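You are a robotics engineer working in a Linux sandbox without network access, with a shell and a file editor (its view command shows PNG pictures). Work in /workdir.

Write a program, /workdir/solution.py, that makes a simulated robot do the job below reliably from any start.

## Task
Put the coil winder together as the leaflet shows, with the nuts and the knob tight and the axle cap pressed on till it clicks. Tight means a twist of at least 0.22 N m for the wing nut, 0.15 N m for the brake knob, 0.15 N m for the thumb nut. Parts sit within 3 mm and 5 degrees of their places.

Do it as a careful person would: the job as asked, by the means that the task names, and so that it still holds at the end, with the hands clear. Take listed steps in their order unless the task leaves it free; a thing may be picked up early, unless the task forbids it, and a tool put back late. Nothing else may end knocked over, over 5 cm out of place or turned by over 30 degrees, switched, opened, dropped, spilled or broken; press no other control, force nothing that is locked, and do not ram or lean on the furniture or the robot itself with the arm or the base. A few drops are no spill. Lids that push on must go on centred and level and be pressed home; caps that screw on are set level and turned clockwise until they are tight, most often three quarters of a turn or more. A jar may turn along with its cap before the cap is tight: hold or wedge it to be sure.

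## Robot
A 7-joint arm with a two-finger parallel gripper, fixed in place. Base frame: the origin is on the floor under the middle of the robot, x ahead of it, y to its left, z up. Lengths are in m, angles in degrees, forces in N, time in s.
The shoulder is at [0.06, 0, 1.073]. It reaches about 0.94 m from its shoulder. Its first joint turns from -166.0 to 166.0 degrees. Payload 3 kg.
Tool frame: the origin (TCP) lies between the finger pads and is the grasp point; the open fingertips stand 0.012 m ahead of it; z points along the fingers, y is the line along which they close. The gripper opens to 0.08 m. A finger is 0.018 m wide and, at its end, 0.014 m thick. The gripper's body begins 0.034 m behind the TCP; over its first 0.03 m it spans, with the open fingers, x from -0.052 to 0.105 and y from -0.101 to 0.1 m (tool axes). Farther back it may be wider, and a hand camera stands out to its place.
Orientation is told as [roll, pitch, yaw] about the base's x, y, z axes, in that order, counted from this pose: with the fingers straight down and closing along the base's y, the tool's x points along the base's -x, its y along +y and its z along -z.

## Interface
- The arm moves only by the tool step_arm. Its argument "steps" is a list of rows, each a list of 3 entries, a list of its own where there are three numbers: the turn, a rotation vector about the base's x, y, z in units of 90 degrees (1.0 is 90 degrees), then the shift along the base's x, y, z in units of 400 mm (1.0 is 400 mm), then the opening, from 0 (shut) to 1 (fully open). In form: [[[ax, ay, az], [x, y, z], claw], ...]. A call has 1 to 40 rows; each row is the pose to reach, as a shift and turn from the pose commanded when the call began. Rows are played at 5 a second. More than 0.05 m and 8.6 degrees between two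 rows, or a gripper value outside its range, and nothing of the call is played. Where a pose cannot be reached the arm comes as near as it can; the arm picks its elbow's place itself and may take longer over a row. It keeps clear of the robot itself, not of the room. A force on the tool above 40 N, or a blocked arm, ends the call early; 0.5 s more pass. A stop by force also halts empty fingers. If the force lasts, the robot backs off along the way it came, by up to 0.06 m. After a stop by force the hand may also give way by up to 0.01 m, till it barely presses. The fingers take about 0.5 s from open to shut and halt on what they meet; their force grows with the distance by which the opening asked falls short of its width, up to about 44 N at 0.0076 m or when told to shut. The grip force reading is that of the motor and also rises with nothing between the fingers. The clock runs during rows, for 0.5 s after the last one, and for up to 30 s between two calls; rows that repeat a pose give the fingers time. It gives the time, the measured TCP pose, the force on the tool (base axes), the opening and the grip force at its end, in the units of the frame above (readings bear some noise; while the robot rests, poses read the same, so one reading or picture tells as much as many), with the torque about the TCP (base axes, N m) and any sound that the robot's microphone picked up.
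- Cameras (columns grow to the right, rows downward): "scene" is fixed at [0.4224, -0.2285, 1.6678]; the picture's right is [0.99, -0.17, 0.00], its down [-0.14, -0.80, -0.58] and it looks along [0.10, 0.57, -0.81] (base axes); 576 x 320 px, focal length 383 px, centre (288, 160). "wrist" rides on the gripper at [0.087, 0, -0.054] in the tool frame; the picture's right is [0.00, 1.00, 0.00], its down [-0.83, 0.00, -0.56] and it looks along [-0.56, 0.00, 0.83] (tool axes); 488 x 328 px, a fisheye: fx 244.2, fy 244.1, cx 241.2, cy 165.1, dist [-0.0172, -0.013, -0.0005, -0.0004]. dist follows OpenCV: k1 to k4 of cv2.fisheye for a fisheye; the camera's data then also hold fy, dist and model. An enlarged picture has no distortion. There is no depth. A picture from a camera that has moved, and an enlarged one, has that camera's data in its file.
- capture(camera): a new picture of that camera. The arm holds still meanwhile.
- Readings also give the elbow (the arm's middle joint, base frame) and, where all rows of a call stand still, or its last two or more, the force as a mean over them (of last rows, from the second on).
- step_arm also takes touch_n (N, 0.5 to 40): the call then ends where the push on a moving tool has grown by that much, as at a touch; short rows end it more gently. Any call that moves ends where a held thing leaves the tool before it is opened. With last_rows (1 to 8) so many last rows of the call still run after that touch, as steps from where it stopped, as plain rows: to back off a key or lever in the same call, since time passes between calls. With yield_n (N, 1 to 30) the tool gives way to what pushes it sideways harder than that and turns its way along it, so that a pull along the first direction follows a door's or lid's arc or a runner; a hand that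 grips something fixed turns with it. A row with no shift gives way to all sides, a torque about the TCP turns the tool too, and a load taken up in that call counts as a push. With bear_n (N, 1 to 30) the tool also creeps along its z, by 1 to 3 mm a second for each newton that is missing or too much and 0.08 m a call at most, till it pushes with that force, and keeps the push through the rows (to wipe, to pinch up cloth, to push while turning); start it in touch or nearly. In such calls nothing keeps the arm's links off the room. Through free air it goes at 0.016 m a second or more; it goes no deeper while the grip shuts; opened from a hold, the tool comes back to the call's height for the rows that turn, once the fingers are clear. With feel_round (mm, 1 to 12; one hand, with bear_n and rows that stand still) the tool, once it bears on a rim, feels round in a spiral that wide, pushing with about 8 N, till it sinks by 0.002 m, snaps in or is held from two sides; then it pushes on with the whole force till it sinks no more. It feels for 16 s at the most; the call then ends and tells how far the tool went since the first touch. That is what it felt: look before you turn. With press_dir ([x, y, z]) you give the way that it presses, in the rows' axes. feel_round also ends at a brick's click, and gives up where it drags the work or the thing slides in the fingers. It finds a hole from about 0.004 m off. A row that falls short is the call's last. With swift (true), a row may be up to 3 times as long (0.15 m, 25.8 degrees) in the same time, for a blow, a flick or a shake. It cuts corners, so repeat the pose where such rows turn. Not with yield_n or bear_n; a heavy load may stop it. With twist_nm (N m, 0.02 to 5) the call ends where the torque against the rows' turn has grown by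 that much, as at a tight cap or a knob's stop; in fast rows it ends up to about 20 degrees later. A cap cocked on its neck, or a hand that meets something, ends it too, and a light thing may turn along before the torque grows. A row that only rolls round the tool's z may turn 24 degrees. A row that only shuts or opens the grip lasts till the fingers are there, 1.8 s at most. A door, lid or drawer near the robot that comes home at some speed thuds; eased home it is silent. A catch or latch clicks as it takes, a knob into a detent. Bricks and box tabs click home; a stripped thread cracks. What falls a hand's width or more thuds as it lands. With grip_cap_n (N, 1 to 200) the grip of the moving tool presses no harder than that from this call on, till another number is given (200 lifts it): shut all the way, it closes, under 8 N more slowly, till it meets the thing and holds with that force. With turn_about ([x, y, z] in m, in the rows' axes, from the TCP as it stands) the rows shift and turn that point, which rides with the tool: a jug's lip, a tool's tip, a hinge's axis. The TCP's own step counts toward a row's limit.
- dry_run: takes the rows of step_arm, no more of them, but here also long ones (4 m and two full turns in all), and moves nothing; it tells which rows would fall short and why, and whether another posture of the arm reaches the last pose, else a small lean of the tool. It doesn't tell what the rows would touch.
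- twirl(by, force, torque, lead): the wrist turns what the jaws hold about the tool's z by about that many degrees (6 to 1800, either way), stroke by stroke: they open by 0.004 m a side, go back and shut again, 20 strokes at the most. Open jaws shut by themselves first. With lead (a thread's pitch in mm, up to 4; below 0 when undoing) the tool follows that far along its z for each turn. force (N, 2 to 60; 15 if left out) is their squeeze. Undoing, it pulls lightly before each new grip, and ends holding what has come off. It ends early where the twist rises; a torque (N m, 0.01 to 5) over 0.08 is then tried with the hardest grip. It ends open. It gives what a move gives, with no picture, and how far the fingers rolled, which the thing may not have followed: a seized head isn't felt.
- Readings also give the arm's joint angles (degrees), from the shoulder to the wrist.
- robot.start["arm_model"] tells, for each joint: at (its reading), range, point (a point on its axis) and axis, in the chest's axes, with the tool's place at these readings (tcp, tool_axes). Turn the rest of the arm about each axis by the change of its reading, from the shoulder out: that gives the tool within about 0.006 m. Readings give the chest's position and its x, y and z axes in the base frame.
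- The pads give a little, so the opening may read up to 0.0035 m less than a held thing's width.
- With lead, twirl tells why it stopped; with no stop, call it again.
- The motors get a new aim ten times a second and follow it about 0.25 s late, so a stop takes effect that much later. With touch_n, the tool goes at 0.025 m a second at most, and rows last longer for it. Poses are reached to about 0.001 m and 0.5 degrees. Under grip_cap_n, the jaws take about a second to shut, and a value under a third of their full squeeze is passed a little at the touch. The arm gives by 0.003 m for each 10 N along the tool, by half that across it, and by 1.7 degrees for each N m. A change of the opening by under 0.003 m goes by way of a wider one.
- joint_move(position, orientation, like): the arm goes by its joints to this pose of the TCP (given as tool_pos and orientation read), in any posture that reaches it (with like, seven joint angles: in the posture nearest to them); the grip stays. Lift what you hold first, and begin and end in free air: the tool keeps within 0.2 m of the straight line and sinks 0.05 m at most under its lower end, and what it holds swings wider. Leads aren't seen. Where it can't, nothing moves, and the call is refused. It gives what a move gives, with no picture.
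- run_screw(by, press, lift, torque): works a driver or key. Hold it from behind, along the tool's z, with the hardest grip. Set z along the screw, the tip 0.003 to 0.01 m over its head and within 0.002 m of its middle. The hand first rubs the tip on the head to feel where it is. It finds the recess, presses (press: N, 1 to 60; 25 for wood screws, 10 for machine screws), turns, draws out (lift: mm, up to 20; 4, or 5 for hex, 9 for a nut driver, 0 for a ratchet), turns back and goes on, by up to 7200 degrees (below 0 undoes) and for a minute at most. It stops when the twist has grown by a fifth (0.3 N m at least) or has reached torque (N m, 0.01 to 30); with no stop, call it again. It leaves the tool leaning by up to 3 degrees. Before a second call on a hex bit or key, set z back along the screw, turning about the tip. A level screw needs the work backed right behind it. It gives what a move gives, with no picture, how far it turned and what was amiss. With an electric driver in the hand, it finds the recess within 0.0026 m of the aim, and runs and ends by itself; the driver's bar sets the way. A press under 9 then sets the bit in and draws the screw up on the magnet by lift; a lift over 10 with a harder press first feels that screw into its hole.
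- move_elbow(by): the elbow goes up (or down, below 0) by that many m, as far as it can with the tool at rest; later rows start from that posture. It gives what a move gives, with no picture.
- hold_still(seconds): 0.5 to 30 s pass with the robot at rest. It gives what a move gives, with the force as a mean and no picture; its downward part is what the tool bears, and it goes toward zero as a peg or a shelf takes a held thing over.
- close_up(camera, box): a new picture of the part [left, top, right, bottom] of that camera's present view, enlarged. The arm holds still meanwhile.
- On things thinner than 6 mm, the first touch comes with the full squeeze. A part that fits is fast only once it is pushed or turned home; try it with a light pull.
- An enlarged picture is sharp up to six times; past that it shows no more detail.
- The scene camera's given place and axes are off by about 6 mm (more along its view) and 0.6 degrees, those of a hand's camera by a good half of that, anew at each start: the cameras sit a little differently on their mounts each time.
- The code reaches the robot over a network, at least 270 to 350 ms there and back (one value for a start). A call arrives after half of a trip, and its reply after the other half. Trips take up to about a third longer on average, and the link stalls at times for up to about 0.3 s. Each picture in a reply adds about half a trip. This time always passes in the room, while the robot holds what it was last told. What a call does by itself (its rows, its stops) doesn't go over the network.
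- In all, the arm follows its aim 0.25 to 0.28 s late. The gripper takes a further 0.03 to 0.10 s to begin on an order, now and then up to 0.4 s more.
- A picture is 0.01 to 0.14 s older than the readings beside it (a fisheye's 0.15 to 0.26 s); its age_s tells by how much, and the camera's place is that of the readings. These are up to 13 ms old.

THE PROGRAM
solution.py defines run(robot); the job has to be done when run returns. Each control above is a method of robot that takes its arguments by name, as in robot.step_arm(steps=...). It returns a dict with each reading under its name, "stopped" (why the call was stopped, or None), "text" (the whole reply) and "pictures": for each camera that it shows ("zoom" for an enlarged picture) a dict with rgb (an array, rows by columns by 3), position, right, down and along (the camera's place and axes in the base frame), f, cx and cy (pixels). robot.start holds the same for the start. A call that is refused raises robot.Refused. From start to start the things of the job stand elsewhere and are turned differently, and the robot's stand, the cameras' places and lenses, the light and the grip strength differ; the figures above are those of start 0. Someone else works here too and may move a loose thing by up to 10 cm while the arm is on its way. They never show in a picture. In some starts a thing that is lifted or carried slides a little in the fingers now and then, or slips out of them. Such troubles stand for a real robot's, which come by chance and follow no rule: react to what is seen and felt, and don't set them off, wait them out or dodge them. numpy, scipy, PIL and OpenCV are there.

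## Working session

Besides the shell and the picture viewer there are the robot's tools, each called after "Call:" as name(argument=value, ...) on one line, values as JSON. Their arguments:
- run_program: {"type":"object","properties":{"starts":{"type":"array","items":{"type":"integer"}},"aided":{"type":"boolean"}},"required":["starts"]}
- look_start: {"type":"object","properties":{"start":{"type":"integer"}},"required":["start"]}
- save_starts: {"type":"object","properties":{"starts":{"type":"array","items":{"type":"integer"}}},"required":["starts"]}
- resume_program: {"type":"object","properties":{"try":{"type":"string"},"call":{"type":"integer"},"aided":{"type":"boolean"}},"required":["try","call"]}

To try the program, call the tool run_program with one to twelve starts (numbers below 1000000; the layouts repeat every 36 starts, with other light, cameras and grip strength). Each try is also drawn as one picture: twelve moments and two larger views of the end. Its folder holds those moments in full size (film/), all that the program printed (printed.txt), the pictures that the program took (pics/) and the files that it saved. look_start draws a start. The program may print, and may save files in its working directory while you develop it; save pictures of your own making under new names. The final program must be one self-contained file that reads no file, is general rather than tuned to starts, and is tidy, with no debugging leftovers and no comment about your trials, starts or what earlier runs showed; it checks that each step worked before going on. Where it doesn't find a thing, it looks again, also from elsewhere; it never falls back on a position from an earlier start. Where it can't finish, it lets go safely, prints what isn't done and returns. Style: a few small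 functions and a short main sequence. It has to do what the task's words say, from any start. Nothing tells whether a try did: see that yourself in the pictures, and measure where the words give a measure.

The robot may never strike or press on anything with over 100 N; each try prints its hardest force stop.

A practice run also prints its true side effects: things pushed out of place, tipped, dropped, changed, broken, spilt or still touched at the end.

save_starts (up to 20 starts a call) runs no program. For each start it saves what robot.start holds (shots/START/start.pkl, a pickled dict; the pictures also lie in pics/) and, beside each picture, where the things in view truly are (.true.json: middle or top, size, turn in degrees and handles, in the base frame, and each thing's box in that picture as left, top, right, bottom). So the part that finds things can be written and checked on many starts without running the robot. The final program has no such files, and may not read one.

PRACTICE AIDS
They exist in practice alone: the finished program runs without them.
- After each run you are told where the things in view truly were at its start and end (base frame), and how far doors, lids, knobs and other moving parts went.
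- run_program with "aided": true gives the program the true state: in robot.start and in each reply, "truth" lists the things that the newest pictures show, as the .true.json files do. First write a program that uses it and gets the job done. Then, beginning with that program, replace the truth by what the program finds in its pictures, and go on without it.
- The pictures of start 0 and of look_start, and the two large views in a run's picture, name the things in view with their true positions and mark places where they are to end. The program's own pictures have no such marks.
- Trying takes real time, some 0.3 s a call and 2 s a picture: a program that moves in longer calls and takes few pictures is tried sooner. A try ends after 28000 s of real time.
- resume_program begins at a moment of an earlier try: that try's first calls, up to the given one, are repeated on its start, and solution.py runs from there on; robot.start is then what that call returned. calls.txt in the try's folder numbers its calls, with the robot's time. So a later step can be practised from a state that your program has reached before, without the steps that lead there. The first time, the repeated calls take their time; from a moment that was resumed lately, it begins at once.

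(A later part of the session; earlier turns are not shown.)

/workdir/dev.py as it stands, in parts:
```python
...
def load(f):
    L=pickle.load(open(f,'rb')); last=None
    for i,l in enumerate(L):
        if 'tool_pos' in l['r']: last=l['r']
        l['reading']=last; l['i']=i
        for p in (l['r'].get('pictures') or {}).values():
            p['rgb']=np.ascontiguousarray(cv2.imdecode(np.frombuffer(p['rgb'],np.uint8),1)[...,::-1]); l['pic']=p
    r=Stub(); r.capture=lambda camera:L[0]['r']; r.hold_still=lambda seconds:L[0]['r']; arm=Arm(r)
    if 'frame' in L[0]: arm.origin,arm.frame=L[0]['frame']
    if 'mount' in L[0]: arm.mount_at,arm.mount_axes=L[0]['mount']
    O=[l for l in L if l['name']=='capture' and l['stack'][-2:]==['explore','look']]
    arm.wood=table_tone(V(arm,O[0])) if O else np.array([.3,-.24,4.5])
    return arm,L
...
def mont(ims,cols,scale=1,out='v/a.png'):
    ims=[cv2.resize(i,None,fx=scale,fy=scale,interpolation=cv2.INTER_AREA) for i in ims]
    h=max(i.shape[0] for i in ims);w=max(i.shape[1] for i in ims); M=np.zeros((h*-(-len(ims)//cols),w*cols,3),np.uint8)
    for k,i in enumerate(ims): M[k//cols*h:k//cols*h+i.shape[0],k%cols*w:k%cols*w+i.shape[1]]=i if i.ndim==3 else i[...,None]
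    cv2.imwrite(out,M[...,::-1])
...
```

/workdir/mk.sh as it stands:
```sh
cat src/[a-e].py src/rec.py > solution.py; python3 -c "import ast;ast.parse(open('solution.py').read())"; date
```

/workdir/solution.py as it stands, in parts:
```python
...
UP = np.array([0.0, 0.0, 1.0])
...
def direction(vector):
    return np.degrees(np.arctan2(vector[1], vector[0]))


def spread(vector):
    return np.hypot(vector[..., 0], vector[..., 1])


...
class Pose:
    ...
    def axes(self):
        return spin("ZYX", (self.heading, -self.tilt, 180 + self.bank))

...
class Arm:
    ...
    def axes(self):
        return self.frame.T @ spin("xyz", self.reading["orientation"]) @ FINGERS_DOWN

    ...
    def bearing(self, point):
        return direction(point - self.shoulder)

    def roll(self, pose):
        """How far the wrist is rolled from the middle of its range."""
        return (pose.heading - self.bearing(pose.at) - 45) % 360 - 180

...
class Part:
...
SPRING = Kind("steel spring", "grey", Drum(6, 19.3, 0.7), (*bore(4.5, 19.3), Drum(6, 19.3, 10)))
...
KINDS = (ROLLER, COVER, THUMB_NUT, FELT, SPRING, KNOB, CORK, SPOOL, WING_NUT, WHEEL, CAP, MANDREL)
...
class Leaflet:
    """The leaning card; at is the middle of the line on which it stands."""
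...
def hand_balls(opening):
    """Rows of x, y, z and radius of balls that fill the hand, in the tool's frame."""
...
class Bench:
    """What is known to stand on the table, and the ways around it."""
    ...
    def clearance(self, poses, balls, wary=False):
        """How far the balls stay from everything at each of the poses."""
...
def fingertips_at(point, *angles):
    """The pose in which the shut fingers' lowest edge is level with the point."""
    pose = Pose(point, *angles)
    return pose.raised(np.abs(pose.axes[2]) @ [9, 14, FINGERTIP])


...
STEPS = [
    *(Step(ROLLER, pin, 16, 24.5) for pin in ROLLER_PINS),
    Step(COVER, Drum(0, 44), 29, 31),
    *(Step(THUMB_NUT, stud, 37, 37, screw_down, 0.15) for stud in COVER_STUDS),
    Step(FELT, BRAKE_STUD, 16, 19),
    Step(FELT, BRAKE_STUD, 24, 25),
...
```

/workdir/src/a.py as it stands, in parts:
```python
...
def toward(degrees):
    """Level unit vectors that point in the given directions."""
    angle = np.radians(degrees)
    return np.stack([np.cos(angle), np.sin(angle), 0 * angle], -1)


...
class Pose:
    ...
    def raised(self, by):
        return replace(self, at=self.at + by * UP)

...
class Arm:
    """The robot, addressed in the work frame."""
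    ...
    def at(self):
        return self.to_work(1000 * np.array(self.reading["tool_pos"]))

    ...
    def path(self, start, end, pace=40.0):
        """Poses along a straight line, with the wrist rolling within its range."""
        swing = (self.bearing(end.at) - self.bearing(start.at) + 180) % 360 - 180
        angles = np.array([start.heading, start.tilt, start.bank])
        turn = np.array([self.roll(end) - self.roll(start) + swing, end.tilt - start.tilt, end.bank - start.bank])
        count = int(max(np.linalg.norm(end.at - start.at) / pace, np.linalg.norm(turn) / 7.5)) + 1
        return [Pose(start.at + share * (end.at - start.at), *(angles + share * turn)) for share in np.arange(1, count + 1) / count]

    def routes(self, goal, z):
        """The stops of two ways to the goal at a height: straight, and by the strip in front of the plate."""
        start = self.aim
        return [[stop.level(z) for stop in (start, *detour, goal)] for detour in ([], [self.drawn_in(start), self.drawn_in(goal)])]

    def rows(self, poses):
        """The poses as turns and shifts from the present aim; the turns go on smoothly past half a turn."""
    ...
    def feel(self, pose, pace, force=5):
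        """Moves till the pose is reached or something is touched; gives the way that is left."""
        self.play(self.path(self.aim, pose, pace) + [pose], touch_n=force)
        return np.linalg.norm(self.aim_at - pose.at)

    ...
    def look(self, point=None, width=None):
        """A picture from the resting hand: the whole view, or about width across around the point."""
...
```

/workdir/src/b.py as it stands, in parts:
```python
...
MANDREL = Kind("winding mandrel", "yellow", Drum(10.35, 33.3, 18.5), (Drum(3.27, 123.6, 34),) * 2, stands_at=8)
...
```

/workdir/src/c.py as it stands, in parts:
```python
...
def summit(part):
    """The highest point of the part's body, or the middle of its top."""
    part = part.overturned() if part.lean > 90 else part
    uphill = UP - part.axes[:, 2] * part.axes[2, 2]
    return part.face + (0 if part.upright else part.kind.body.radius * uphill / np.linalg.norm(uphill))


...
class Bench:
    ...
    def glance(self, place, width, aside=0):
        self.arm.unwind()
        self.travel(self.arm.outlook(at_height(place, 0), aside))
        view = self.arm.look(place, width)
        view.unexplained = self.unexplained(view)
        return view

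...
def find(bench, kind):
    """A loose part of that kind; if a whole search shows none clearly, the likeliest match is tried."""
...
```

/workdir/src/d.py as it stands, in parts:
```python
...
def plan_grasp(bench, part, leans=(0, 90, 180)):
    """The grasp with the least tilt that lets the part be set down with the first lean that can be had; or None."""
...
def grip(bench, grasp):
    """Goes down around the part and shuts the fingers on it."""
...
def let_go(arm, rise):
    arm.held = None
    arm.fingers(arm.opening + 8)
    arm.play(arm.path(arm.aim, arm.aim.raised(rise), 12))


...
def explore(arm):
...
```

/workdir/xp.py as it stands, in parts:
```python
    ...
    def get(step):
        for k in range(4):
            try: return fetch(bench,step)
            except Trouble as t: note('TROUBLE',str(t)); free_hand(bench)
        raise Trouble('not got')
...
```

View /workdir/runs/038_start34/film.png

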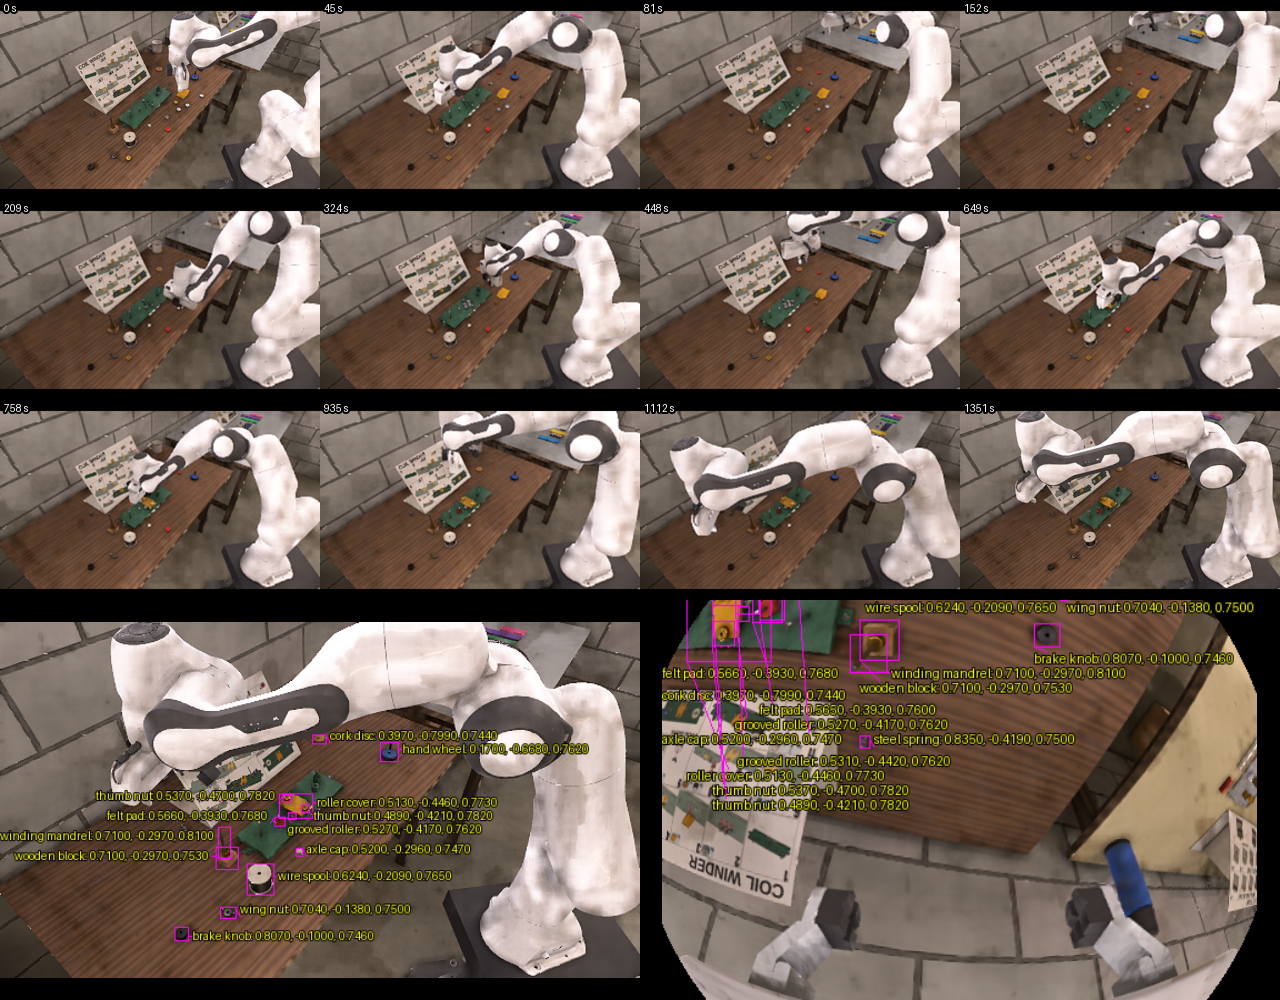

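```bash
cd /workdir; tail -60 runs/038_start34/calls.txt | cut -c1-200; ls runs/038_start34/film; cat src/rec.py
```

```text
789 1255.2 s step_arm
790 1256.4 s step_arm
791 1257.8 s hold_still
792 1258.1 s close_up
793 1258.7 s dry_run
794 1259.8 s step_arm
795 1261.8 s step_arm
796 1263.2 s hold_still
797 1263.5 s close_up
798 1264.1 s dry_run
799 1265.2 s step_arm
800 1267.5 s step_arm
801 1268.8 s hold_still
802 1269.2 s close_up
803 1269.8 s dry_run
804 1270.8 s step_arm
805 1271.9 s step_arm
806 1273.2 s hold_still
807 1273.6 s close_up
808 1274.2 s dry_run
809 1275.8 s step_arm
810 1277.2 s hold_still
811 1277.5 s close_up
812 1278.1 s dry_run
813 1280.5 s step_arm
814 1281.9 s hold_still
815 1282.2 s close_up
816 1299.6 s step_arm
817 1301.1 s step_arm
818 1301.5 s dry_run
819 1303.3 s step_arm
820 1304.5 s step_arm
821 1305.9 s hold_still
822 1306.2 s close_up
823 1306.8 s dry_run
824 1307.8 s step_arm
825 1309.9 s step_arm
826 1311.3 s hold_still
827 1311.7 s close_up
828 1312.2 s dry_run
829 1313.3 s step_arm
830 1315.6 s step_arm
831 1316.9 s hold_still
832 1317.3 s close_up
833 1317.9 s dry_run
834 1318.9 s step_arm
835 1320.0 s step_arm
836 1321.3 s hold_still
837 1321.7 s close_up
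838 1322.2 s dry_run
839 1323.9 s step_arm
840 1325.3 s hold_still
841 1325.6 s close_up
842 1326.2 s dry_run
843 1328.6 s step_arm
844 1330.0 s hold_still
845 1330.4 s close_up
846 1348.3 s step_arm
847 1349.8 s step_arm
848 1350.9 s step_arm
00_0s.png
01_45s.png
02_81s.png
03_152s.png
04_209s.png
05_324s.png
06_448s.png
07_649s.png
08_758s.png
09_935s.png
10_1112s.png
11_1351s.png


import pickle as _pk, time as _tm, traceback as _tb, sys as _sys
class Recorder:
    def __init__(s, robot):
        s._r=robot; s.start=robot.start; s.Refused=robot.Refused; s.log=[]; s.tag=None; s.t0=_tm.time(); s._add('start',{},robot.start)
    def _add(s,name,kw,r):
        r=dict(r)
        if r.get('pictures'):
            r['pictures']={k:{**p,'rgb':cv2.imencode('.jpg',p['rgb'][...,::-1],[cv2.IMWRITE_JPEG_QUALITY,95,cv2.IMWRITE_JPEG_SAMPLING_FACTOR,0x111111])[1].tobytes()} for k,p in r['pictures'].items()}
        f=_sys._getframe(2); st=[]
        while f and len(st)<8 and f.f_code.co_name not in('run','_job'): st.append(f.f_code.co_name); f=f.f_back
        s.log.append(dict(name=name,kw=kw,r=r,tag=s.tag,stack=st[::-1]))
    def __getattr__(s,name):
        def call(**kw):
            assert _tm.time()-s.t0<3000,'too long'
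            r=getattr(s._r,name)(**kw); s._add(name,kw,r); return r
        return call
_job=run
def run(robot):
    global REC
    REC=Recorder(robot)
    try: _job(REC)
    except AssertionError: print('## too long')
    except Exception: print(_tb.format_exc()[-900:])
    finally:
        _pk.dump(REC.log,open('log.pkl','wb'))
        print('## calls',len(REC.log),'sim',max(l['r'].get('time',0) for l in REC.log),'real',round(_tm.time()-REC.t0))
def note(*a,**kw):
    t=' '.join(x if isinstance(x,str) else str(np.round(x,2 if np.ndim(x)==0 else 1)) if x is not None else '-' for x in a)
    t=' '.join(t.split())
    if 'kind' in kw: kw['kind']=kw['kind'].name
    REC.log[-1].setdefault('notes',[]).append((t,kw))
def snapshot(bench,steps):
    a=bench.arm; P=lambda ps:[(p.kind.name,p.at.tolist(),p.axes.tolist(),float(p.score),min(float(p.evidence),1e9)) for p in ps]
    if globals().get('RESUME') and not RESUME.get('used'):
        RESUME['used']=True; del steps[:len(steps)-RESUME['left']]; del steps[RESUME.get('n',99):]
    REC.log[-1]['snap']=dict(left=len(STEPS)-STEPS.index(steps[0]),arm={k:np.array(getattr(a,k)).tolist() for k in 'origin frame mount_at mount_axes aim_at aim_axes aim_opening wood'.split()},
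        leaflet=(bench.leaflet.at.tolist(),bench.leaflet.axes.tolist()),loose=P(bench.loose),fitted=P(bench.fitted))
def resumed(arm):
    K={k.name:k for k in KINDS}; P=lambda ps:[Part(K[n],np.array(a),np.array(x),s,e) for n,a,x,s,e in ps]
    for k,v in RESUME['arm'].items(): setattr(arm,k,np.array(v) if isinstance(v,list) else v)
    b=Bench(arm,Leaflet(*map(np.array,RESUME['leaflet']))); b.loose,b.fitted=P(RESUME['loose']),P(RESUME['fitted'])
    REC.log[0].update(frame=(arm.origin, arm.frame), mount=(arm.mount_at, arm.mount_axes))
    class Blank:
        def sample(s,m,places): return (block_distance(places-20*UP,PLATE_BLOCKS)>12).astype(np.float32)
    b.backdrops=[(t,Blank(),0) for t in TILES]; arm.aim_at,arm.aim_axes,arm.aim_opening=arm.at,arm.axes,max(arm.opening,30)
    return b
```

Call:
save_starts(starts=[34])

```text
shots/34: start.pkl, pics/000_scene.true.json, pics/000_wrist.true.json
```

```bash
cd /workdir && ls shots/34 shots/34/pics; grep -h -A12 spring shots/34/pics/*.true.json | tr -d ' \n' | cut -c1-600; echo; python3 - <<'E'
import cv2,glob,numpy as np
fs=sorted(glob.glob('runs/038_start34/film/*.png'))
ims=[cv2.imread(f) for f in fs]; print(ims[0].shape)
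h,w=ims[0].shape[:2]
ims=[cv2.resize(i[int(.4*h):int(.85*h),int(.1*w):int(.5*w)],(400,250),interpolation=cv2.INTER_CUBIC) for i in ims[:9]]
cv2.imwrite('v/a.png',np.vstack([np.hstack(ims[i:i+3]) for i in (0,3,6)]))
E
awk '{print $1,$2,$4}' runs/038_start34/calls.txt | sed -n 560,640p | tr '\n' ';'
```

```text
shots/34:
pics
start.pkl

shots/34/pics:
000_scene.json
000_scene.png
000_scene.true.json
000_wrist.json
000_wrist.png
000_wrist.true.json

(400, 640, 3)
560 879.2 step_arm;561 881.9 step_arm;562 883.6 step_arm;563 885.0 step_arm;564 887.2 step_arm;565 888.6 hold_still;566 888.9 close_up;567 889.5 dry_run;568 889.9 dry_run;569 891.5 step_arm;570 893.5 step_arm;571 894.8 hold_still;572 895.2 close_up;573 896.5 step_arm;574 901.3 step_arm;575 903.7 step_arm;576 905.1 hold_still;577 905.4 close_up;578 907.4 step_arm;579 907.8 dry_run;580 908.2 dry_run;581 910.2 step_arm;582 912.2 step_arm;583 913.6 hold_still;584 914.0 close_up;585 916.5 step_arm;586 919.1 step_arm;587 921.6 step_arm;588 923.2 step_arm;589 924.7 step_arm;590 926.6 step_arm;591 927.9 hold_still;592 928.3 close_up;593 930.5 step_arm;594 932.0 step_arm;595 932.4 dry_run;596 935.0 step_arm;597 937.2 step_arm;598 938.5 hold_still;599 938.9 close_up;600 939.5 dry_run;601 941.5 step_arm;602 942.9 hold_still;603 943.2 close_up;604 943.8 dry_run;605 946.2 step_arm;606 947.6 hold_still;607 948.0 close_up;608 948.6 dry_run;609 949.6 step_arm;610 953.1 step_arm;611 954.4 hold_still;612 954.8 close_up;613 955.4 dry_run;614 959.0 step_arm;615 960.1 step_arm;616 961.4 hold_still;617 961.8 close_up;618 962.4 dry_run;619 963.4 step_arm;620 966.0 step_arm;621 967.4 hold_still;622 967.7 close_up;623 968.3 dry_run;624 969.4 step_arm;625 970.6 step_arm;626 972.0 hold_still;627 972.3 close_up;628 972.9 dry_run;629 974.5 step_arm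;630 975.9 hold_still;631 976.2 close_up;632 976.8 dry_run;633 979.4 step_arm;634 980.8 hold_still;635 981.1 close_up;636 1000.9 step_arm;637 1002.4 step_arm;638 1002.7 dry_run;639 1004.6 step_arm;640 1005.9 step_arm;
```

View /workdir/v/a.png

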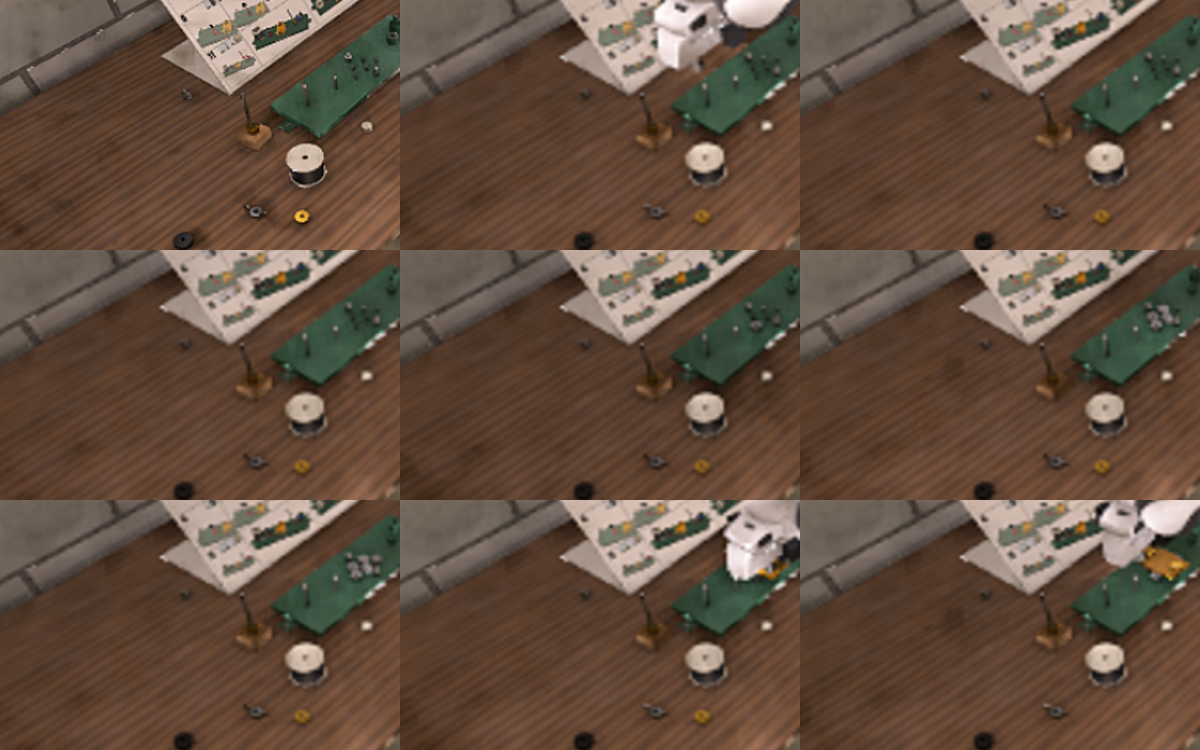

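```bash
cd /workdir && sh mk.sh && cat >> solution.py <<'E'
STEPS[:]=STEPS[8:9]
E
cat xp.py | head -40
```

```text
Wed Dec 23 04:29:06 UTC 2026
# python3 xp.py START:op/KIND,op/KIND,do/7-10 ... : dev solution that upsets parts on purpose at these starts
import sys,os,pickle
import glob,json
def pos(s):
    if os.path.exists(f'shots/{s}/start.pkl'): return pickle.load(open(f'shots/{s}/start.pkl','rb'))['pictures']['scene']['position']
    return json.load(open(glob.glob(f'runs/*_start{s}/pics/000_scene.json')[0]))['position']
os.system('sh mk.sh'); X={}
for a in sys.argv[1:]:
    s,k=a.split(':'); X[tuple(round(float(x),3) for x in pos(s))]=(int(s),[x.split('/') for x in k.split(',')])
open('solution.py','a').write(f'\nXP={X!r}\n'+'''
_full=_job
def _job(robot):
    key=tuple(round(float(x),3) for x in robot.start['pictures']['scene']['position'])
    if key not in XP: return _full(robot)
    seed,ops=XP[key]; rng=np.random.default_rng(seed+len(ops)); arm=Arm(robot); bench=explore(arm)
    def get(step):
        for k in range(4):
            try: return fetch(bench,step)
            except Trouble as t: note('TROUBLE',str(t)); free_hand(bench)
        raise Trouble('not got')
    for op,name in ops:
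        if _tm.time()-REC.t0>1700: break
        try:
            if op=='slack':
                globals()['SLACK']=float(name); note('TROUBLE slack',name); continue
            if op=='relabel':
                a,b=(globals()[n] for n in name.split('-')); next(p for p in bench.loose if p.kind is a).kind=b; recount(bench)
                print('recount',[(k.name,bench.excess(k)) for k in KINDS if bench.excess(k)],[(p.kind.name,round(p.score,2),(arm.origin+arm.frame@p.at).round()) for p in bench.loose if p.kind in(a,b)]); continue
            if op=='do':
                a,b=map(int,name.split('-'))
                for step in STEPS[a:b+1]: carry_out(bench,step); note('DONE',step.kind.name)
                continue
            bench.used_spots.clear(); kind=globals()[name]; step=[s for s in STEPS if s.kind is kind][0]
            for p in [p for p in bench.fitted if p.kind is kind]: bench.fitted.remove(p); bench.loose.insert(0,p)
            if not get(step): arm.move(arm.aim.raised(70),8)
            if op=='flip':
                arm.held=arm.held.overturned(); put_down(bench); note('TROUBLE made flip',kind.name)
            else:
                h=arm.held; spot=np.array([rng.uniform(-200,200),rng.uniform(-110,50),0])
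                if op=='lay': spot=next(bench.free_spots()).copy()
```

Call:
run_program(starts=[34], aided=true)

```text
start 34: the program ran to its end; ended at 204 s after 130 calls; force stops 0; side effects: none; picture: runs/040_start34/film.png
truly, at the start (base frame, m): cork disc middle [0.397, -0.799, 0.744], turned -124.0 degrees; wire spool middle [0.624, -0.209, 0.765], turned 31.0 degrees; felt pad middle [0.425, -0.26, 0.744], turned -167.0 degrees; felt pad middle [0.264, -0.737, 0.744], turned -84.0 degrees; grooved roller middle [0.419, -0.339, 0.746], turned -151.0 degrees; grooved roller middle [0.348, -0.627, 0.746], turned -37.0 degrees; grooved roller middle [0.175, -0.482, 0.746], turned -130.0 degrees; grooved roller middle [0.282, -0.414, 0.746], turned -98.0 degrees; grooved roller middle [0.34, -0.388, 0.746], turned 177.0 degrees; roller cover middle [0.282, -0.525, 0.744], turned 140.0 degrees; hand wheel middle [0.17, -0.668, 0.762], turned -110.0 degrees; winding mandrel middle [0.71, -0.297, 0.81], turned -126.0 degrees; wing nut middle [0.704, -0.138, 0.75], turned 149.0 degrees; brake knob middle [0.807, -0.1, 0.746], turned 166.0 degrees; thumb nut middle [0.636, -0.12, 0.744], turned -41.0 degrees; thumb nut middle [0.344, -0.451, 0.744], turned 164.0 degrees
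truly, at the end (base frame, m): cork disc middle [0.397, -0.799, 0.744], turned -124.0 degrees; wire spool middle [0.624, -0.209, 0.765], turned 31.0 degrees; felt pad middle [0.425, -0.26, 0.744], turned -167.0 degrees; felt pad middle [0.566, -0.393, 0.76], turned -26.0 degrees; steel spring middle [0.835, -0.419, 0.75], turned 56.0 degrees; grooved roller middle [0.419, -0.339, 0.746], turned -151.0 degrees; grooved roller middle [0.348, -0.627, 0.746], turned -37.0 degrees; grooved roller middle [0.175, -0.482, 0.746], turned -130.0 degrees; grooved roller middle [0.282, -0.414, 0.746], turned -98.0 degrees; grooved roller middle [0.34, -0.388, 0.746], turned 177.0 degrees; roller cover middle [0.282, -0.525, 0.744], turned 140.0 degrees; hand wheel middle [0.17, -0.668, 0.762], turned -110.0 degrees; winding mandrel middle [0.71, -0.297, 0.81], turned -126.0 degrees; wing nut middle [0.704, -0.138, 0.75], turned 149.0 degrees; brake knob middle [0.807, -0.1, 0.746], turned 166.0 degrees; thumb nut middle [0.636, -0.12, 0.744], turned -41.0 degrees
The coil winder is put together.
## calls 131 sim 203.4 real 183
```

```bash
cd /workdir && cp old/solution038.py solution.py && cat > offb.py <<'E'
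exec(open('dev.py').read())
def bench_of(f,n=0):
    arm,L=load(f); l=[l for l in L if 'snap' in l][n]; S=l['snap']
    K={k.name:k for k in KINDS}; P=lambda ps:[Part(K[n],np.array(a),np.array(x),s,e) for n,a,x,s,e in ps]
    for k,v in S['arm'].items(): setattr(arm,k,np.array(v) if isinstance(v,list) else v)
    b=Bench(arm,Leaflet(*map(np.array,S['leaflet']))); b.loose,b.fitted=P(S['loose']),P(S['fitted'])
    arm.reading=l['reading']; arm.can_follow=lambda s:True
    return b,L
def stretch(arm,pose):
    along = pose.axes[:, 2]; wrist = pose.at - 207 * along - arm.shoulder
    return np.hypot(np.linalg.norm(wrist - along * (wrist @ along)) - 88, wrist @ along)
E
cat > t26.py <<'E'
exec(open('offb.py').read())
b,L=bench_of('runs/040_start34/log.pkl'); arm=b.arm
print(L[0]['r']['arm_model'])
print('leaflet',b.leaflet.at,direction(b.leaflet.axes[:,0]),'shoulder',arm.shoulder)
for p in b.loose: print(p.kind.name,p.at,round(p.score,2),round(spread(p.at-arm.shoulder)))
part=[p for p in b.loose if p.kind is SPRING][0]
br=arm.bearing(part.at); print('bearing',br)
for h in (6,12):
  for tilt in (22,30,38,46,52,60):
    row=[]
    for dh in (-40,-30,-20,-10,0,10,20,30,40):
        pose=fingertips_at(part.at+h*UP,br+dh,tilt)
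        row.append(f"{stretch(arm,pose):.0f}/{arm.roll(pose):.0f}/{b.clearance([pose],hand_balls(26))[0]:.0f}")
    print(h,tilt,*row)
E
python3 t26.py
```

```text
{'at': [7.45, -24.67, -46.89, 140.56, -20.9, 58.63, -25.47], 'range': [[-164.0, 164.0], [-99.0, 99.0], [-164.0, 164.0], [6.0, 174.0], [-164.0, 164.0], [-33.0, 179.0], [-209.0, 119.0]], 'point': [[0.06, 0.0, 0.0], [0.06, 0.0, 0.0], [-0.0708, -0.0171, 0.2872], [-0.0121, -0.0702, 0.3107], [0.3074, -0.2549, 0.1766], [0.3074, -0.2549, 0.1766], [0.3869, -0.2927, 0.0696]], 'axis': [[0.0, 0.0, 1.0], [-0.1296, 0.9916, 0.0], [-0.4138, -0.0541, 0.9088], [0.5693, 0.7636, 0.3047], [0.7709, -0.367, -0.5207], [0.4299, 0.9029, 0.0001], [0.0, 0.0001, -1.0]], 'slides': [False, False, False, False, False, False, False], 'tcp': [0.3869, -0.2927, -0.0304], 'tool_axes': [[-1.0, -0.0001, 0.0], [-0.0001, 1.0, 0.0001], [0.0, 0.0001, -1.0]]}
leaflet [ 14.19 156.67   0.  ] 1.0 shoulder [   4.6  -635.56  333.  ]
roller cover [ 219.65 -107.59    0.  ] 0.77 570
winding mandrel [-244.25   34.29    8.  ] 0.61 715
wire spool [-245.31  -88.23    0.  ] 0.68 602
cork disc [332.   167.25   0.  ] 0.64 867
thumb nut [-316.26 -142.95    0.  ] 0.62 588
thumb nut [ 123.24 -116.47    0.  ] 0.62 532
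felt pad [382.55  29.64   0.  ] 0.67 765
grooved roller [ 264.48 -213.76    0.  ] 0.69 495
grooved roller [ 140.77 -185.23    0.  ] 0.67 470
grooved roller [  -9.01 -141.5     0.  ] 0.67 494
wing nut [-352.68  -82.23    0.  ] 0.56 659
grooved roller [  82.   -163.26    0.  ] 0.65 479
axle cap [-110.52 -100.26    0.  ] 0.74 548
hand wheel [399.74 -85.28   0.  ] 0.46 677
felt pad [ -68.73 -193.02    0.  ] 0.64 449
grooved roller [245.23  11.23   0.  ] 0.61 690
brake knob [-451.73  -36.08    0.  ] 0.53 753
steel spring [-245.96  208.91    0.  ] 0.45 881
bearing 106.52643351934381
6 22 752/95/-12 746/105/-20 741/115/-29 739/125/-41 738/135/-56 739/145/-57 741/155/-65 746/165/-60 752/175/-52
6 30 740/95/-8 732/105/-15 727/115/-23 724/125/-36 723/135/-51 724/145/-54 727/155/-64 732/165/-67 740/175/-60
6 38 731/95/-3 722/105/-11 717/115/-20 714/125/-32 713/135/-47 714/145/-57 717/155/-61 722/165/-73 731/175/-68
6 46 724/95/-0 716/105/-10 711/115/-24 710/125/-28 710/135/-43 710/145/-58 711/155/-63 716/165/-71 724/175/-74
6 52 721/95/2 713/105/-17 710/115/-36 710/125/-33 711/135/-41 710/145/-56 710/155/-65 713/165/-71 721/175/-78
6 60 719/95/-2 712/105/-21 710/115/-48 714/125/-43 717/135/-39 714/145/-54 710/155/-66 712/165/-71 719/175/-83
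12 22 751/95/-10 745/105/-18 740/115/-26 737/125/-39 737/135/-54 737/145/-54 740/155/-65 745/165/-60 751/175/-52
12 30 739/95/-5 731/105/-13 726/115/-22 723/125/-34 722/135/-49 723/145/-54 726/155/-61 731/165/-67 739/175/-60
12 38 729/95/-1 721/105/-9 715/115/-17 713/125/-29 712/135/-44 713/145/-57 715/155/-61 721/165/-71 729/175/-68
12 46 723/95/2 714/105/-10 710/115/-24 708/125/-26 708/135/-41 708/145/-56 710/155/-63 714/165/-69 723/175/-74
12 52 720/95/4 711/105/-17 708/115/-36 708/125/-33 708/135/-39 708/145/-54 708/155/-65 711/165/-68 720/175/-78
12 60 718/95/-0 710/105/-21 708/115/-48 711/125/-43 715/135/-36 711/145/-52 708/155/-66 710/165/-68 718/175/-83
```

```bash
cd /workdir && cat > t27.py <<'E'
exec(open('offb.py').read())
b,L=bench_of('runs/040_start34/log.pkl'); arm=b.arm
part=[p for p in b.loose if p.kind is SPRING][0]
man=[p for p in b.loose if p.kind is MANDREL][0]
hb=hand_balls(0)
for lean in range(28,71,7):
    poses=[fingertips_at(summit(part)+4*UP,h,*(lean*toward(w)[:2])) for h,w in product(range(0,360,10),range(0,360,10))]
    poses=[p for p in poses if stretch(arm,p)<716]
    if not poses: continue
    g=b.clearance(poses,hb); b.loose.remove(man); g2=b.clearance(poses,hb); b.loose.append(man)
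    print('lean',lean,len(poses))
    for i in np.argsort(-g)[:8]:
        p=poses[i]; print('   h',p.heading,'t',round(p.tilt),'b',round(p.bank),'dir',round(direction(p.axes[:,2])),'st',round(stretch(arm,p)),round(stretch(arm,p.raised(120))),'roll',round(arm.roll(p)),'gap',round(g[i],1),round(g2[i],1))
E
python3 t27.py
```

```text
lean 35 150
   h 350 t -6 b 34 dir 89 st 714 696 roll 18 gap 0.0 0.0
   h 230 t -27 b -22 dir 93 st 714 696 roll -102 gap -2.6 -2.6
   h 170 t 6 b -34 dir 89 st 714 696 roll -162 gap -3.0 -3.0
   h 0 t 0 b 35 dir 90 st 714 696 roll 28 gap -5.1 -5.1
   h 220 t -22 b -27 dir 93 st 713 695 roll -112 gap -5.4 -5.4
   h 200 t -12 b -33 dir 92 st 713 695 roll -132 gap -6.3 -6.3
   h 240 t -30 b -18 dir 92 st 714 696 roll -92 gap -6.6 -6.6
   h 230 t -22 b -27 dir 103 st 712 693 roll -102 gap -6.7 -6.7
lean 42 240
   h 0 t 14 b 39 dir 73 st 716 697 roll 28 gap 2.5 4.7
   h 180 t -14 b -39 dir 73 st 716 697 roll -152 gap 2.5 4.1
   h 200 t -27 b -32 dir 74 st 716 697 roll -132 gap 1.7 2.3
   h 190 t -21 b -36 dir 74 st 715 696 roll -142 gap 1.6 4.8
   h 10 t 21 b 36 dir 74 st 715 696 roll 38 gap -3.1 -3.1
   h 210 t -27 b -32 dir 84 st 709 689 roll -122 gap -5.3 -2.2
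   h 220 t -27 b -32 dir 94 st 706 684 roll -112 gap -5.5 -5.5
   h 200 t -21 b -36 dir 84 st 709 689 roll -132 gap -5.6 -0.9
lean 49 278
   h 80 t 48 b -9 dir 69 st 716 694 roll 108 gap 2.2 2.2
   h 70 t 49 b 0 dir 70 st 715 692 roll 98 gap 1.1 1.6
   h 60 t 48 b 9 dir 71 st 713 691 roll 88 gap -2.0 3.3
   h 50 t 46 b 17 dir 73 st 712 690 roll 78 gap -4.7 -4.6
   h 230 t -46 b -17 dir 73 st 712 690 roll -102 gap -5.7 -5.7
   h 220 t -42 b -25 dir 74 st 711 689 roll -112 gap -7.1 -0.7
   h 330 t -9 b 48 dir 68 st 716 695 roll -2 gap -8.2 -8.2
   h 350 t 9 b 48 dir 72 st 711 689 roll 18 gap -8.2 -8.2
lean 56 300
   h 90 t 53 b -19 dir 66 st 715 691 roll 118 gap 4.6 4.6
   h 20 t 43 b 36 dir 67 st 714 692 roll 48 gap 3.2 3.2
   h 80 t 55 b -10 dir 68 st 713 689 roll 108 gap 3.1 4.3
   h 10 t 36 b 43 dir 68 st 713 690 roll 38 gap 2.0 2.0
   h 190 t -36 b -43 dir 68 st 713 690 roll -142 gap 2.0 2.0
   h 70 t 56 b 0 dir 70 st 712 687 roll 98 gap -1.9 3.7
   h 200 t -43 b -36 dir 67 st 714 692 roll -132 gap -5.7 -5.7
   h 60 t 55 b 10 dir 72 st 710 685 roll 88 gap -6.7 4.3
lean 63 304
   h 30 t 55 b 31 dir 67 st 713 687 roll 58 gap 4.7 4.7
   h 90 t 59 b -22 dir 65 st 715 689 roll 118 gap 4.5 4.5
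   h 40 t 59 b 22 dir 65 st 716 690 roll 68 gap 4.5 4.5
   h 80 t 62 b -11 dir 68 st 712 686 roll 108 gap 4.5 4.5
   h 20 t 48 b 40 dir 69 st 710 685 roll 48 gap 1.1 4.9
   h 70 t 63 b 0 dir 70 st 710 683 roll 98 gap -1.9 4.2
   h 10 t 40 b 48 dir 70 st 709 684 roll 38 gap -4.3 -4.3
   h 130 t 40 b -48 dir 70 st 709 684 roll 158 gap -4.3 -4.3
lean 70 280
   h 120 t 54 b -45 dir 69 st 710 683 roll 148 gap 1.9 2.2
   h 30 t 61 b 35 dir 69 st 710 683 roll 58 gap 0.3 4.6
   h 40 t 66 b 24 dir 66 st 714 686 roll 68 gap -4.7 4.4
   h 110 t 61 b -35 dir 71 st 708 680 roll 138 gap -4.9 4.6
   h 20 t 54 b 45 dir 71 st 708 680 roll 48 gap -5.0 2.2
   h 80 t 69 b -12 dir 67 st 713 685 roll 108 gap -7.4 3.8
   h 10 t 45 b 54 dir 72 st 706 679 roll 38 gap -9.4 -9.4
   h 130 t 45 b -54 dir 68 st 711 684 roll 158 gap -9.4 -9.4
```

```bash
cd /workdir && cat > t26.py <<'E'
exec(open('offb.py').read())
b,L=bench_of('runs/040_start34/log.pkl'); arm=b.arm
part=[p for p in b.loose if p.kind is SPRING][0]
b.loose=[p for p in b.loose if p.kind is not MANDREL]
hs=range(60,101,5); print('   ',*[f'{h:7d}' for h in hs])
for back in (0,6):
  for tilt in (38,42,46,52,56):
    row=[]
    for h in hs:
        pose=fingertips_at(part.at+6*UP-back*toward(h),h,tilt)
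        row.append(f"{stretch(arm,pose):.0f}/{b.clearance([pose],hand_balls(20))[0]:3.0f}")
    print(back,tilt,*row)
M=L[0]['r']['arm_model'];P=np.array(M['point'])*1000
print(np.linalg.norm(P[3]-P[1]),np.linalg.norm(P[4]-P[3]),P[6]-P[5],np.array(M['tcp'])*1000-P[6])
for l in L:
    t=l['r'].get('truth')
    if t:
        for x in (t if isinstance(t,list) else sum(t.values(),[])):
            if 'leaflet' in str(x) or 'block' in str(x): last=x; globals().setdefault('S',{})[x['name']]=x
print(S); print(arm.origin,direction(arm.frame[:,0]))
E
python3 t26.py; ls runs | sed 's/.*start//' | awk '{print $1%36}' | sort -n | uniq -c | tr '\n' ' '; echo; for f in runs/*/log.pkl; do echo $f | sed 's/.*start//;s/\/.*//' ; done | awk '{print $1%36}' | sort -n | uniq | tr '\n' ' '; du -sh runs; df -h . | tail -1
```

```text
         60      65      70      75      80      85      90      95     100
0 38 738/  1 732/ -2 727/ -6 723/-10 720/-14 718/-18 716/-23 715/-30 714/-37
0 42 735/  3 729/ -1 724/ -4 720/ -8 717/-12 714/-16 713/-21 712/-28 711/-35
0 46 732/  4 726/  1 721/ -3 717/ -6 714/-10 712/-15 711/-19 710/-26 710/-33
0 52 729/  4 723/  3 718/ -1 714/ -4 712/ -8 710/-12 710/-17 710/-24 710/-31
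0 56 728/  4 722/  4 717/  1 713/ -3 711/ -7 710/-11 710/-15 711/-22 712/-30
6 38 734/  4 728/  2 723/ -1 719/ -5 715/ -9 712/-13 710/-17 709/-24 708/-32
6 42 731/  4 725/  4 719/  1 715/ -3 712/ -7 709/-11 707/-15 706/-22 705/-30
6 46 728/  4 722/  4 717/  2 712/ -1 709/ -5 707/ -9 705/-14 704/-20 704/-28
6 52 726/  4 719/  4 714/  4 709/ -0 707/ -4 705/ -7 704/-11 704/-18 705/-26
6 56 725/  4 718/  4 712/  4 708/  1 706/ -4 705/ -7 705/-10 706/-17 707/-24
326.5898651213782 392.653982534241 [  79.5  -37.8 -107. ] [   0.    0. -100.]
     17 0       9 1      10 2       7 3       9 4       4 5       2 6       5 7       4 8       3 9       9 10       4 11       2 12       5 13       8 14       5 15       1 16       2 17       3 18       2 19       2 20       6 21       2 22       7 23       2 24       2 25       2 26       2 27       1 28       4 29       1 30       1 31       1 32       1 33       2 34       1 35 
0 1 2 3 4 5 6 7 8 9 10 11 12 13 14 15 16 17 18 19 20 21 22 23 24 25 26 27 29 34 5.4G	runs
/dev/vda        252G  7.4G   74G  10% /Traceback (most recent call last):
  File "/workdir/t26.py", line 20, in <module>
    print(S); print(arm.origin,direction(arm.frame[:,0]))
          ^
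NameError: name 'S' is not defined
```

```bash
cd /workdir && cat res.py; sed -n 40,80p xp.py; python3 - <<'E'
import pickle,json,glob
for f in sorted(glob.glob('shots/*/pics/*.true.json')):
    for x in (lambda j: j if isinstance(j,list) else j.get('things',[]))(json.load(open(f))):
        if 'block' in str(x) or 'leaflet' in str(x):
            if not globals().get(x['name']): print(f,x); globals()[x['name']]=1
E
```

```text
# python3 res.py TRY STEP_INDEX [N] : builds a solution.py that resumes there
import pickle,sys,os
L=pickle.load(open(f'runs/{sys.argv[1]}/log.pkl','rb'))
i,s=[(i,l['snap']) for i,l in enumerate(L) if 'snap' in l and l['snap']['left']==18-int(sys.argv[2])][0]
s['n']=int(sys.argv[3]) if len(sys.argv)>3 else 99
os.system('sh mk.sh'); open('solution.py','a').write(f'\nRESUME={s!r}\nexplore=resumed\n'+(open(sys.argv[4]).read() if len(sys.argv)>4 else '')); print('log index',i,L[i]['name'],L[i-1]['r'].get('time'))
                if op=='lay': spot=next(bench.free_spots()).copy()
                spot[2]=ground(spot+grid(0,50,50,2),bench.blocks())[...,2].max()+kind.extent+rng.uniform(0,25)
                if op=='lay': spot[2]=3
                tilt=rng.uniform(12,20) if kind is MANDREL else 0 if op=='level' else rng.uniform(35,55)
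                poses=[Pose(spot,a,tilt) for a in rng.uniform(0,360,7)]; poses=[replace(p,at=spot-p.axes@h.at) for p in poses]
                pose=next(good_poses(bench,poses,arm.opening+8,0)); arm.held=arm.held; bench.travel(pose.raised(10)); arm.feel(pose,3); let_go(arm,30)
                note('TROUBLE made',kind.name,spot)
            snapshot(bench,[step])
            if kind is MANDREL: carry_out(bench,step); note('DONE',kind.name)
            else:
                lifted=get(step); note('GOT',kind.name); arm.move(arm.aim.raised(0 if lifted else 70),8); put_down(bench)
        except Exception as e:
            note('TROUBLE FAIL',name,_tb.format_exc()[-200:]); free_hand(bench)
''')
```

```bash
cd /workdir && cat > /tmp/x.py <<'E'
def _job(robot):
    arm=Arm(robot); bench=explore(arm)
    sp=find(bench,SPRING); part=find(bench,MANDREL)
    for a in (0,-150,150): bench.glance(part.at,190,a); bench.glance(sp.at+[50,0,0],250,a)
    grasp=plan_grasp(bench,part); print(grasp.pose,grasp.hold)
    grip(bench,grasp)
    for k in range(4):
        print(arm.feel(replace(arm.aim,at=arm.aim_at+[-45,4,0]),5),arm.reading['contact_force'],arm.reading['ft_torque'],arm.reading['stopped'])
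        arm.look()
    let_go(arm,60)
    bench.mandrel_stands=[]; part.at=part.at+[-180,16,0]; bench.loose.append(part)
    bench.glance(part.at,190)
    for t,h,back in ((52,70,6),(52,65,6),(52,70,0),(46,70,6),(56,70,6),(56,75,6)):
        pose=fingertips_at(sp.at+6*UP-back*toward(h),h,t)
        stops=arm.routes(pose,pose.at[2]+140)[0]+[pose]
        poses = [pose for leg in zip([arm.aim, *stops], stops) for pose in arm.path(*leg)[::-5][::-1]]
        print(t,h,back,len(poses),robot.dry_run(steps=arm.rows(poses))['text'][:400])
E
python3 res.py 040_start34 8 99 /tmp/x.py; sed -n 98,108p runs/040_start34/calls.txt
```

```text
98 124.4 s step_arm
99 126.3 s step_arm
100 127.7 s hold_still
101 128.0 s close_up
102 155.1 s dry_run
103 155.5 s dry_run
104 157.1 s step_arm
105 159.8 s step_arm
106 161.2 s hold_still
107 161.5 s close_up
108 162.8 s step_armTraceback (most recent call last):
  File "/workdir/res.py", line 4, in <module>
    i,s=[(i,l['snap']) for i,l in enumerate(L) if 'snap' in l and l['snap']['left']==18-int(sys.argv[2])][0]
        ~~~~~~~~~~~~~~~~~~~~~~~~~~~~~~~~~~~~~~~~~~~~~~~~~~~~~~~~~~~~~~~~~~~~~~~~~~~~~~~~~~~~~~~~~~~~~~~~~^^^
IndexError: list index out of range
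```

```bash
cd /workdir && python3 res.py 040_start34 17 99 /tmp/x.py
```

```text
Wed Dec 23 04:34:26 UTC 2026
log index 101 close_up 127.7
```

Call:
resume_program(try="040_start34", call=101, aided=true)

```text
start 34: the program ran to its end; ended at 213 s after 74 calls; force stops 0; side effects: none; picture: runs/041_start34/film.png
truly, at the start (base frame, m): cork disc middle [0.397, -0.799, 0.744], turned -124.0 degrees; wire spool middle [0.624, -0.209, 0.765], turned 31.0 degrees; felt pad middle [0.425, -0.26, 0.744], turned -167.0 degrees; felt pad middle [0.264, -0.737, 0.744], turned -84.0 degrees; grooved roller middle [0.419, -0.339, 0.746], turned -151.0 degrees; grooved roller middle [0.348, -0.627, 0.746], turned -37.0 degrees; grooved roller middle [0.175, -0.482, 0.746], turned -130.0 degrees; grooved roller middle [0.282, -0.414, 0.746], turned -98.0 degrees; grooved roller middle [0.34, -0.388, 0.746], turned 177.0 degrees; roller cover middle [0.282, -0.525, 0.744], turned 140.0 degrees; hand wheel middle [0.17, -0.668, 0.762], turned -110.0 degrees; winding mandrel middle [0.71, -0.297, 0.81], turned -126.0 degrees; wing nut middle [0.704, -0.138, 0.75], turned 149.0 degrees; brake knob middle [0.807, -0.1, 0.746], turned 166.0 degrees; thumb nut middle [0.636, -0.12, 0.744], turned -41.0 degrees; thumb nut middle [0.344, -0.451, 0.744], turned 164.0 degrees
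truly, at the end (base frame, m): wire spool middle [0.624, -0.209, 0.765], turned 31.0 degrees; felt pad middle [0.425, -0.26, 0.744], turned -167.0 degrees; felt pad middle [0.264, -0.737, 0.744], turned -84.0 degrees; steel spring middle [0.835, -0.419, 0.75], turned 56.0 degrees; grooved roller middle [0.419, -0.339, 0.746], turned -151.0 degrees; grooved roller middle [0.348, -0.627, 0.746], turned -37.0 degrees; grooved roller middle [0.175, -0.482, 0.746], turned -130.0 degrees; grooved roller middle [0.282, -0.414, 0.746], turned -98.0 degrees; grooved roller middle [0.34, -0.388, 0.746], turned 177.0 degrees; roller cover middle [0.282, -0.525, 0.744], turned 140.0 degrees; hand wheel middle [0.17, -0.668, 0.762], turned -110.0 degrees; winding mandrel middle [0.847, -0.18, 0.81], turned -127.0 degrees; wing nut middle [0.704, -0.138, 0.75], turned 149.0 degrees; brake knob middle [0.807, -0.1, 0.746], turned 166.0 degrees; thumb nut middle [0.636, -0.12, 0.744], turned -41.0 degrees; thumb nut middle [0.344, -0.451, 0.744], turned 164.0 degrees
Pose(at=array([-244.24536027,   34.28571429,  120.4       ]), heading=np.float64(280.0), tilt=0, bank=0.0) Hold(width=7, height=100, force=30, along=None, x=0.0)
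0.0 [-0.8, -0.3, 0.2] [-0.01, -0.01, -0.01] None
0.0 [0.0, -0.5, -0.1] [0.0, -0.03, 0.01] None
0.0 [0.0, -0.1, -0.9] [0.06, 0.0, 0.02] None
0.0 [-0.1, 0.2, -0.2] [-0.01, 0.01, 0.01] None
52 70 6 6 would fall short: row 3, 4 (row 3: the arm is stretched; short by 0.04 m and 21.0 degrees; another posture of the arm reaches the last pose)
52 65 6 6 would fall short: row 3, 4, 5 (row 3: the arm is stretched; short by 0.034 m and 18.0 degrees; another posture of the arm reaches the last pose)
52 70 0 6 would fall short: row 3, 4, 5 (row 3: the arm is stretched; short by 0.043 m and 22.0 degrees; another posture of the arm reaches the last pose)
46 70 6 6 would fall short: row 3, 4 (row 3: the arm is stretched; short by 0.027 m and 14.0 degrees; another posture of the arm reaches the last pose)
56 70 6 6 would fall short: row 3, 4 (row 3: the arm is stretched; short by 0.046 m and 24.0 degrees; another posture of the arm reaches the last pose)
56 75 6 6 would fall short: row 3, 4 (row 3: the arm is stretched; short by 0.051 m and 29.0 degrees; another posture of the arm reaches the last pose)
## calls 75 sim 210.3 real 67
```

```bash
cd /workdir && cat > t28.py <<'E'
exec(open('dev.py').read())
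arm,L=load('runs/041_start34/log.pkl')
ims=[cv2.resize(l['pic']['rgb'],(400,400)) if l['name']=='close_up' else l['pic']['rgb'][:,44:444] for l in L[2:] if 'pic' in l]
mont(ims,4)
E
python3 t28.py
```

```text
Traceback (most recent call last):
  File "/workdir/t28.py", line 2, in <module>
    arm,L=load('runs/041_start34/log.pkl')
          ~~~~^^^^^^^^^^^^^^^^^^^^^^^^^^^^
  File "<string>", line 12, in load
  File "src/a.py", line 123, in __init__
    self.lens = robot.capture(camera="wrist")["pictures"]["wrist"]
                ~~~~~~~~~~~~~~~~~~~~~~~~~~~~~~~~~~~~~~~~~^^^^^^^^^
KeyError: 'wrist'
```

View /workdir/v/a.png

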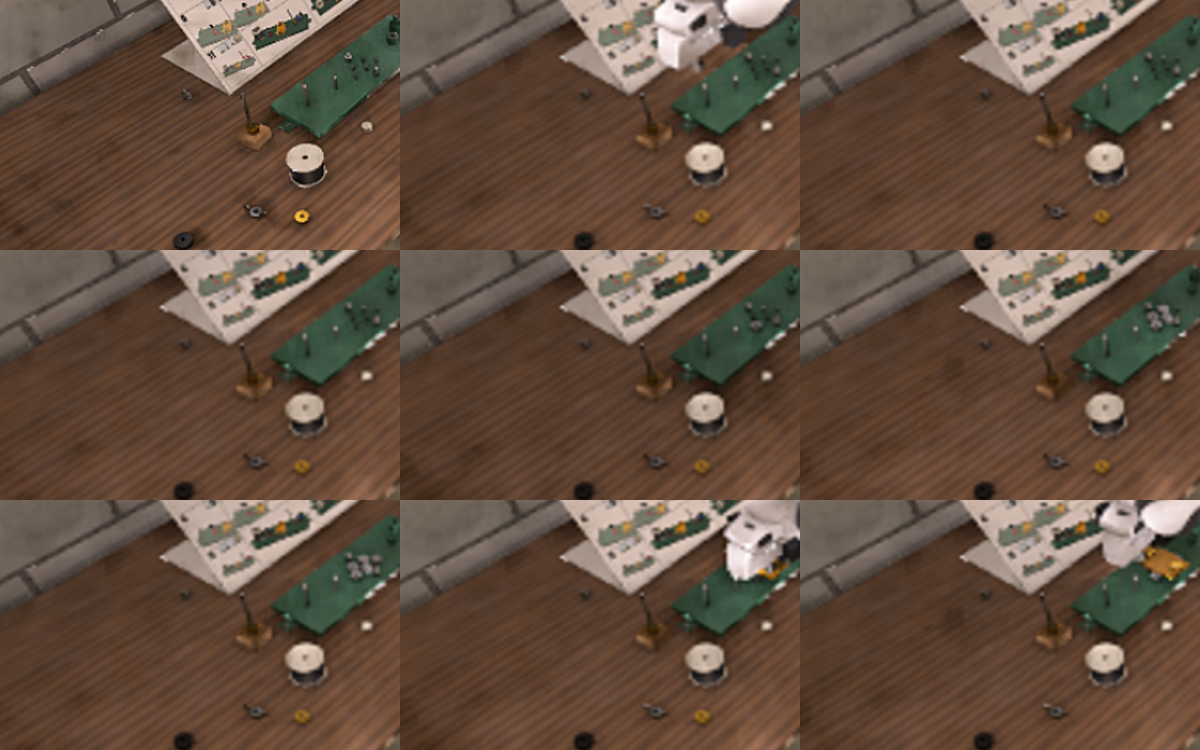

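```bash
cd /workdir && sed -i "s/r.capture=lambda camera:L\[0\]\['r'\]; r.hold_still=lambda seconds:L\[0\]\['r'\]/r.capture=lambda camera:L[1]['r']; r.hold_still=lambda seconds:L[2]['r']/" dev.py && python3 t28.py
```

```text
(no output)
```

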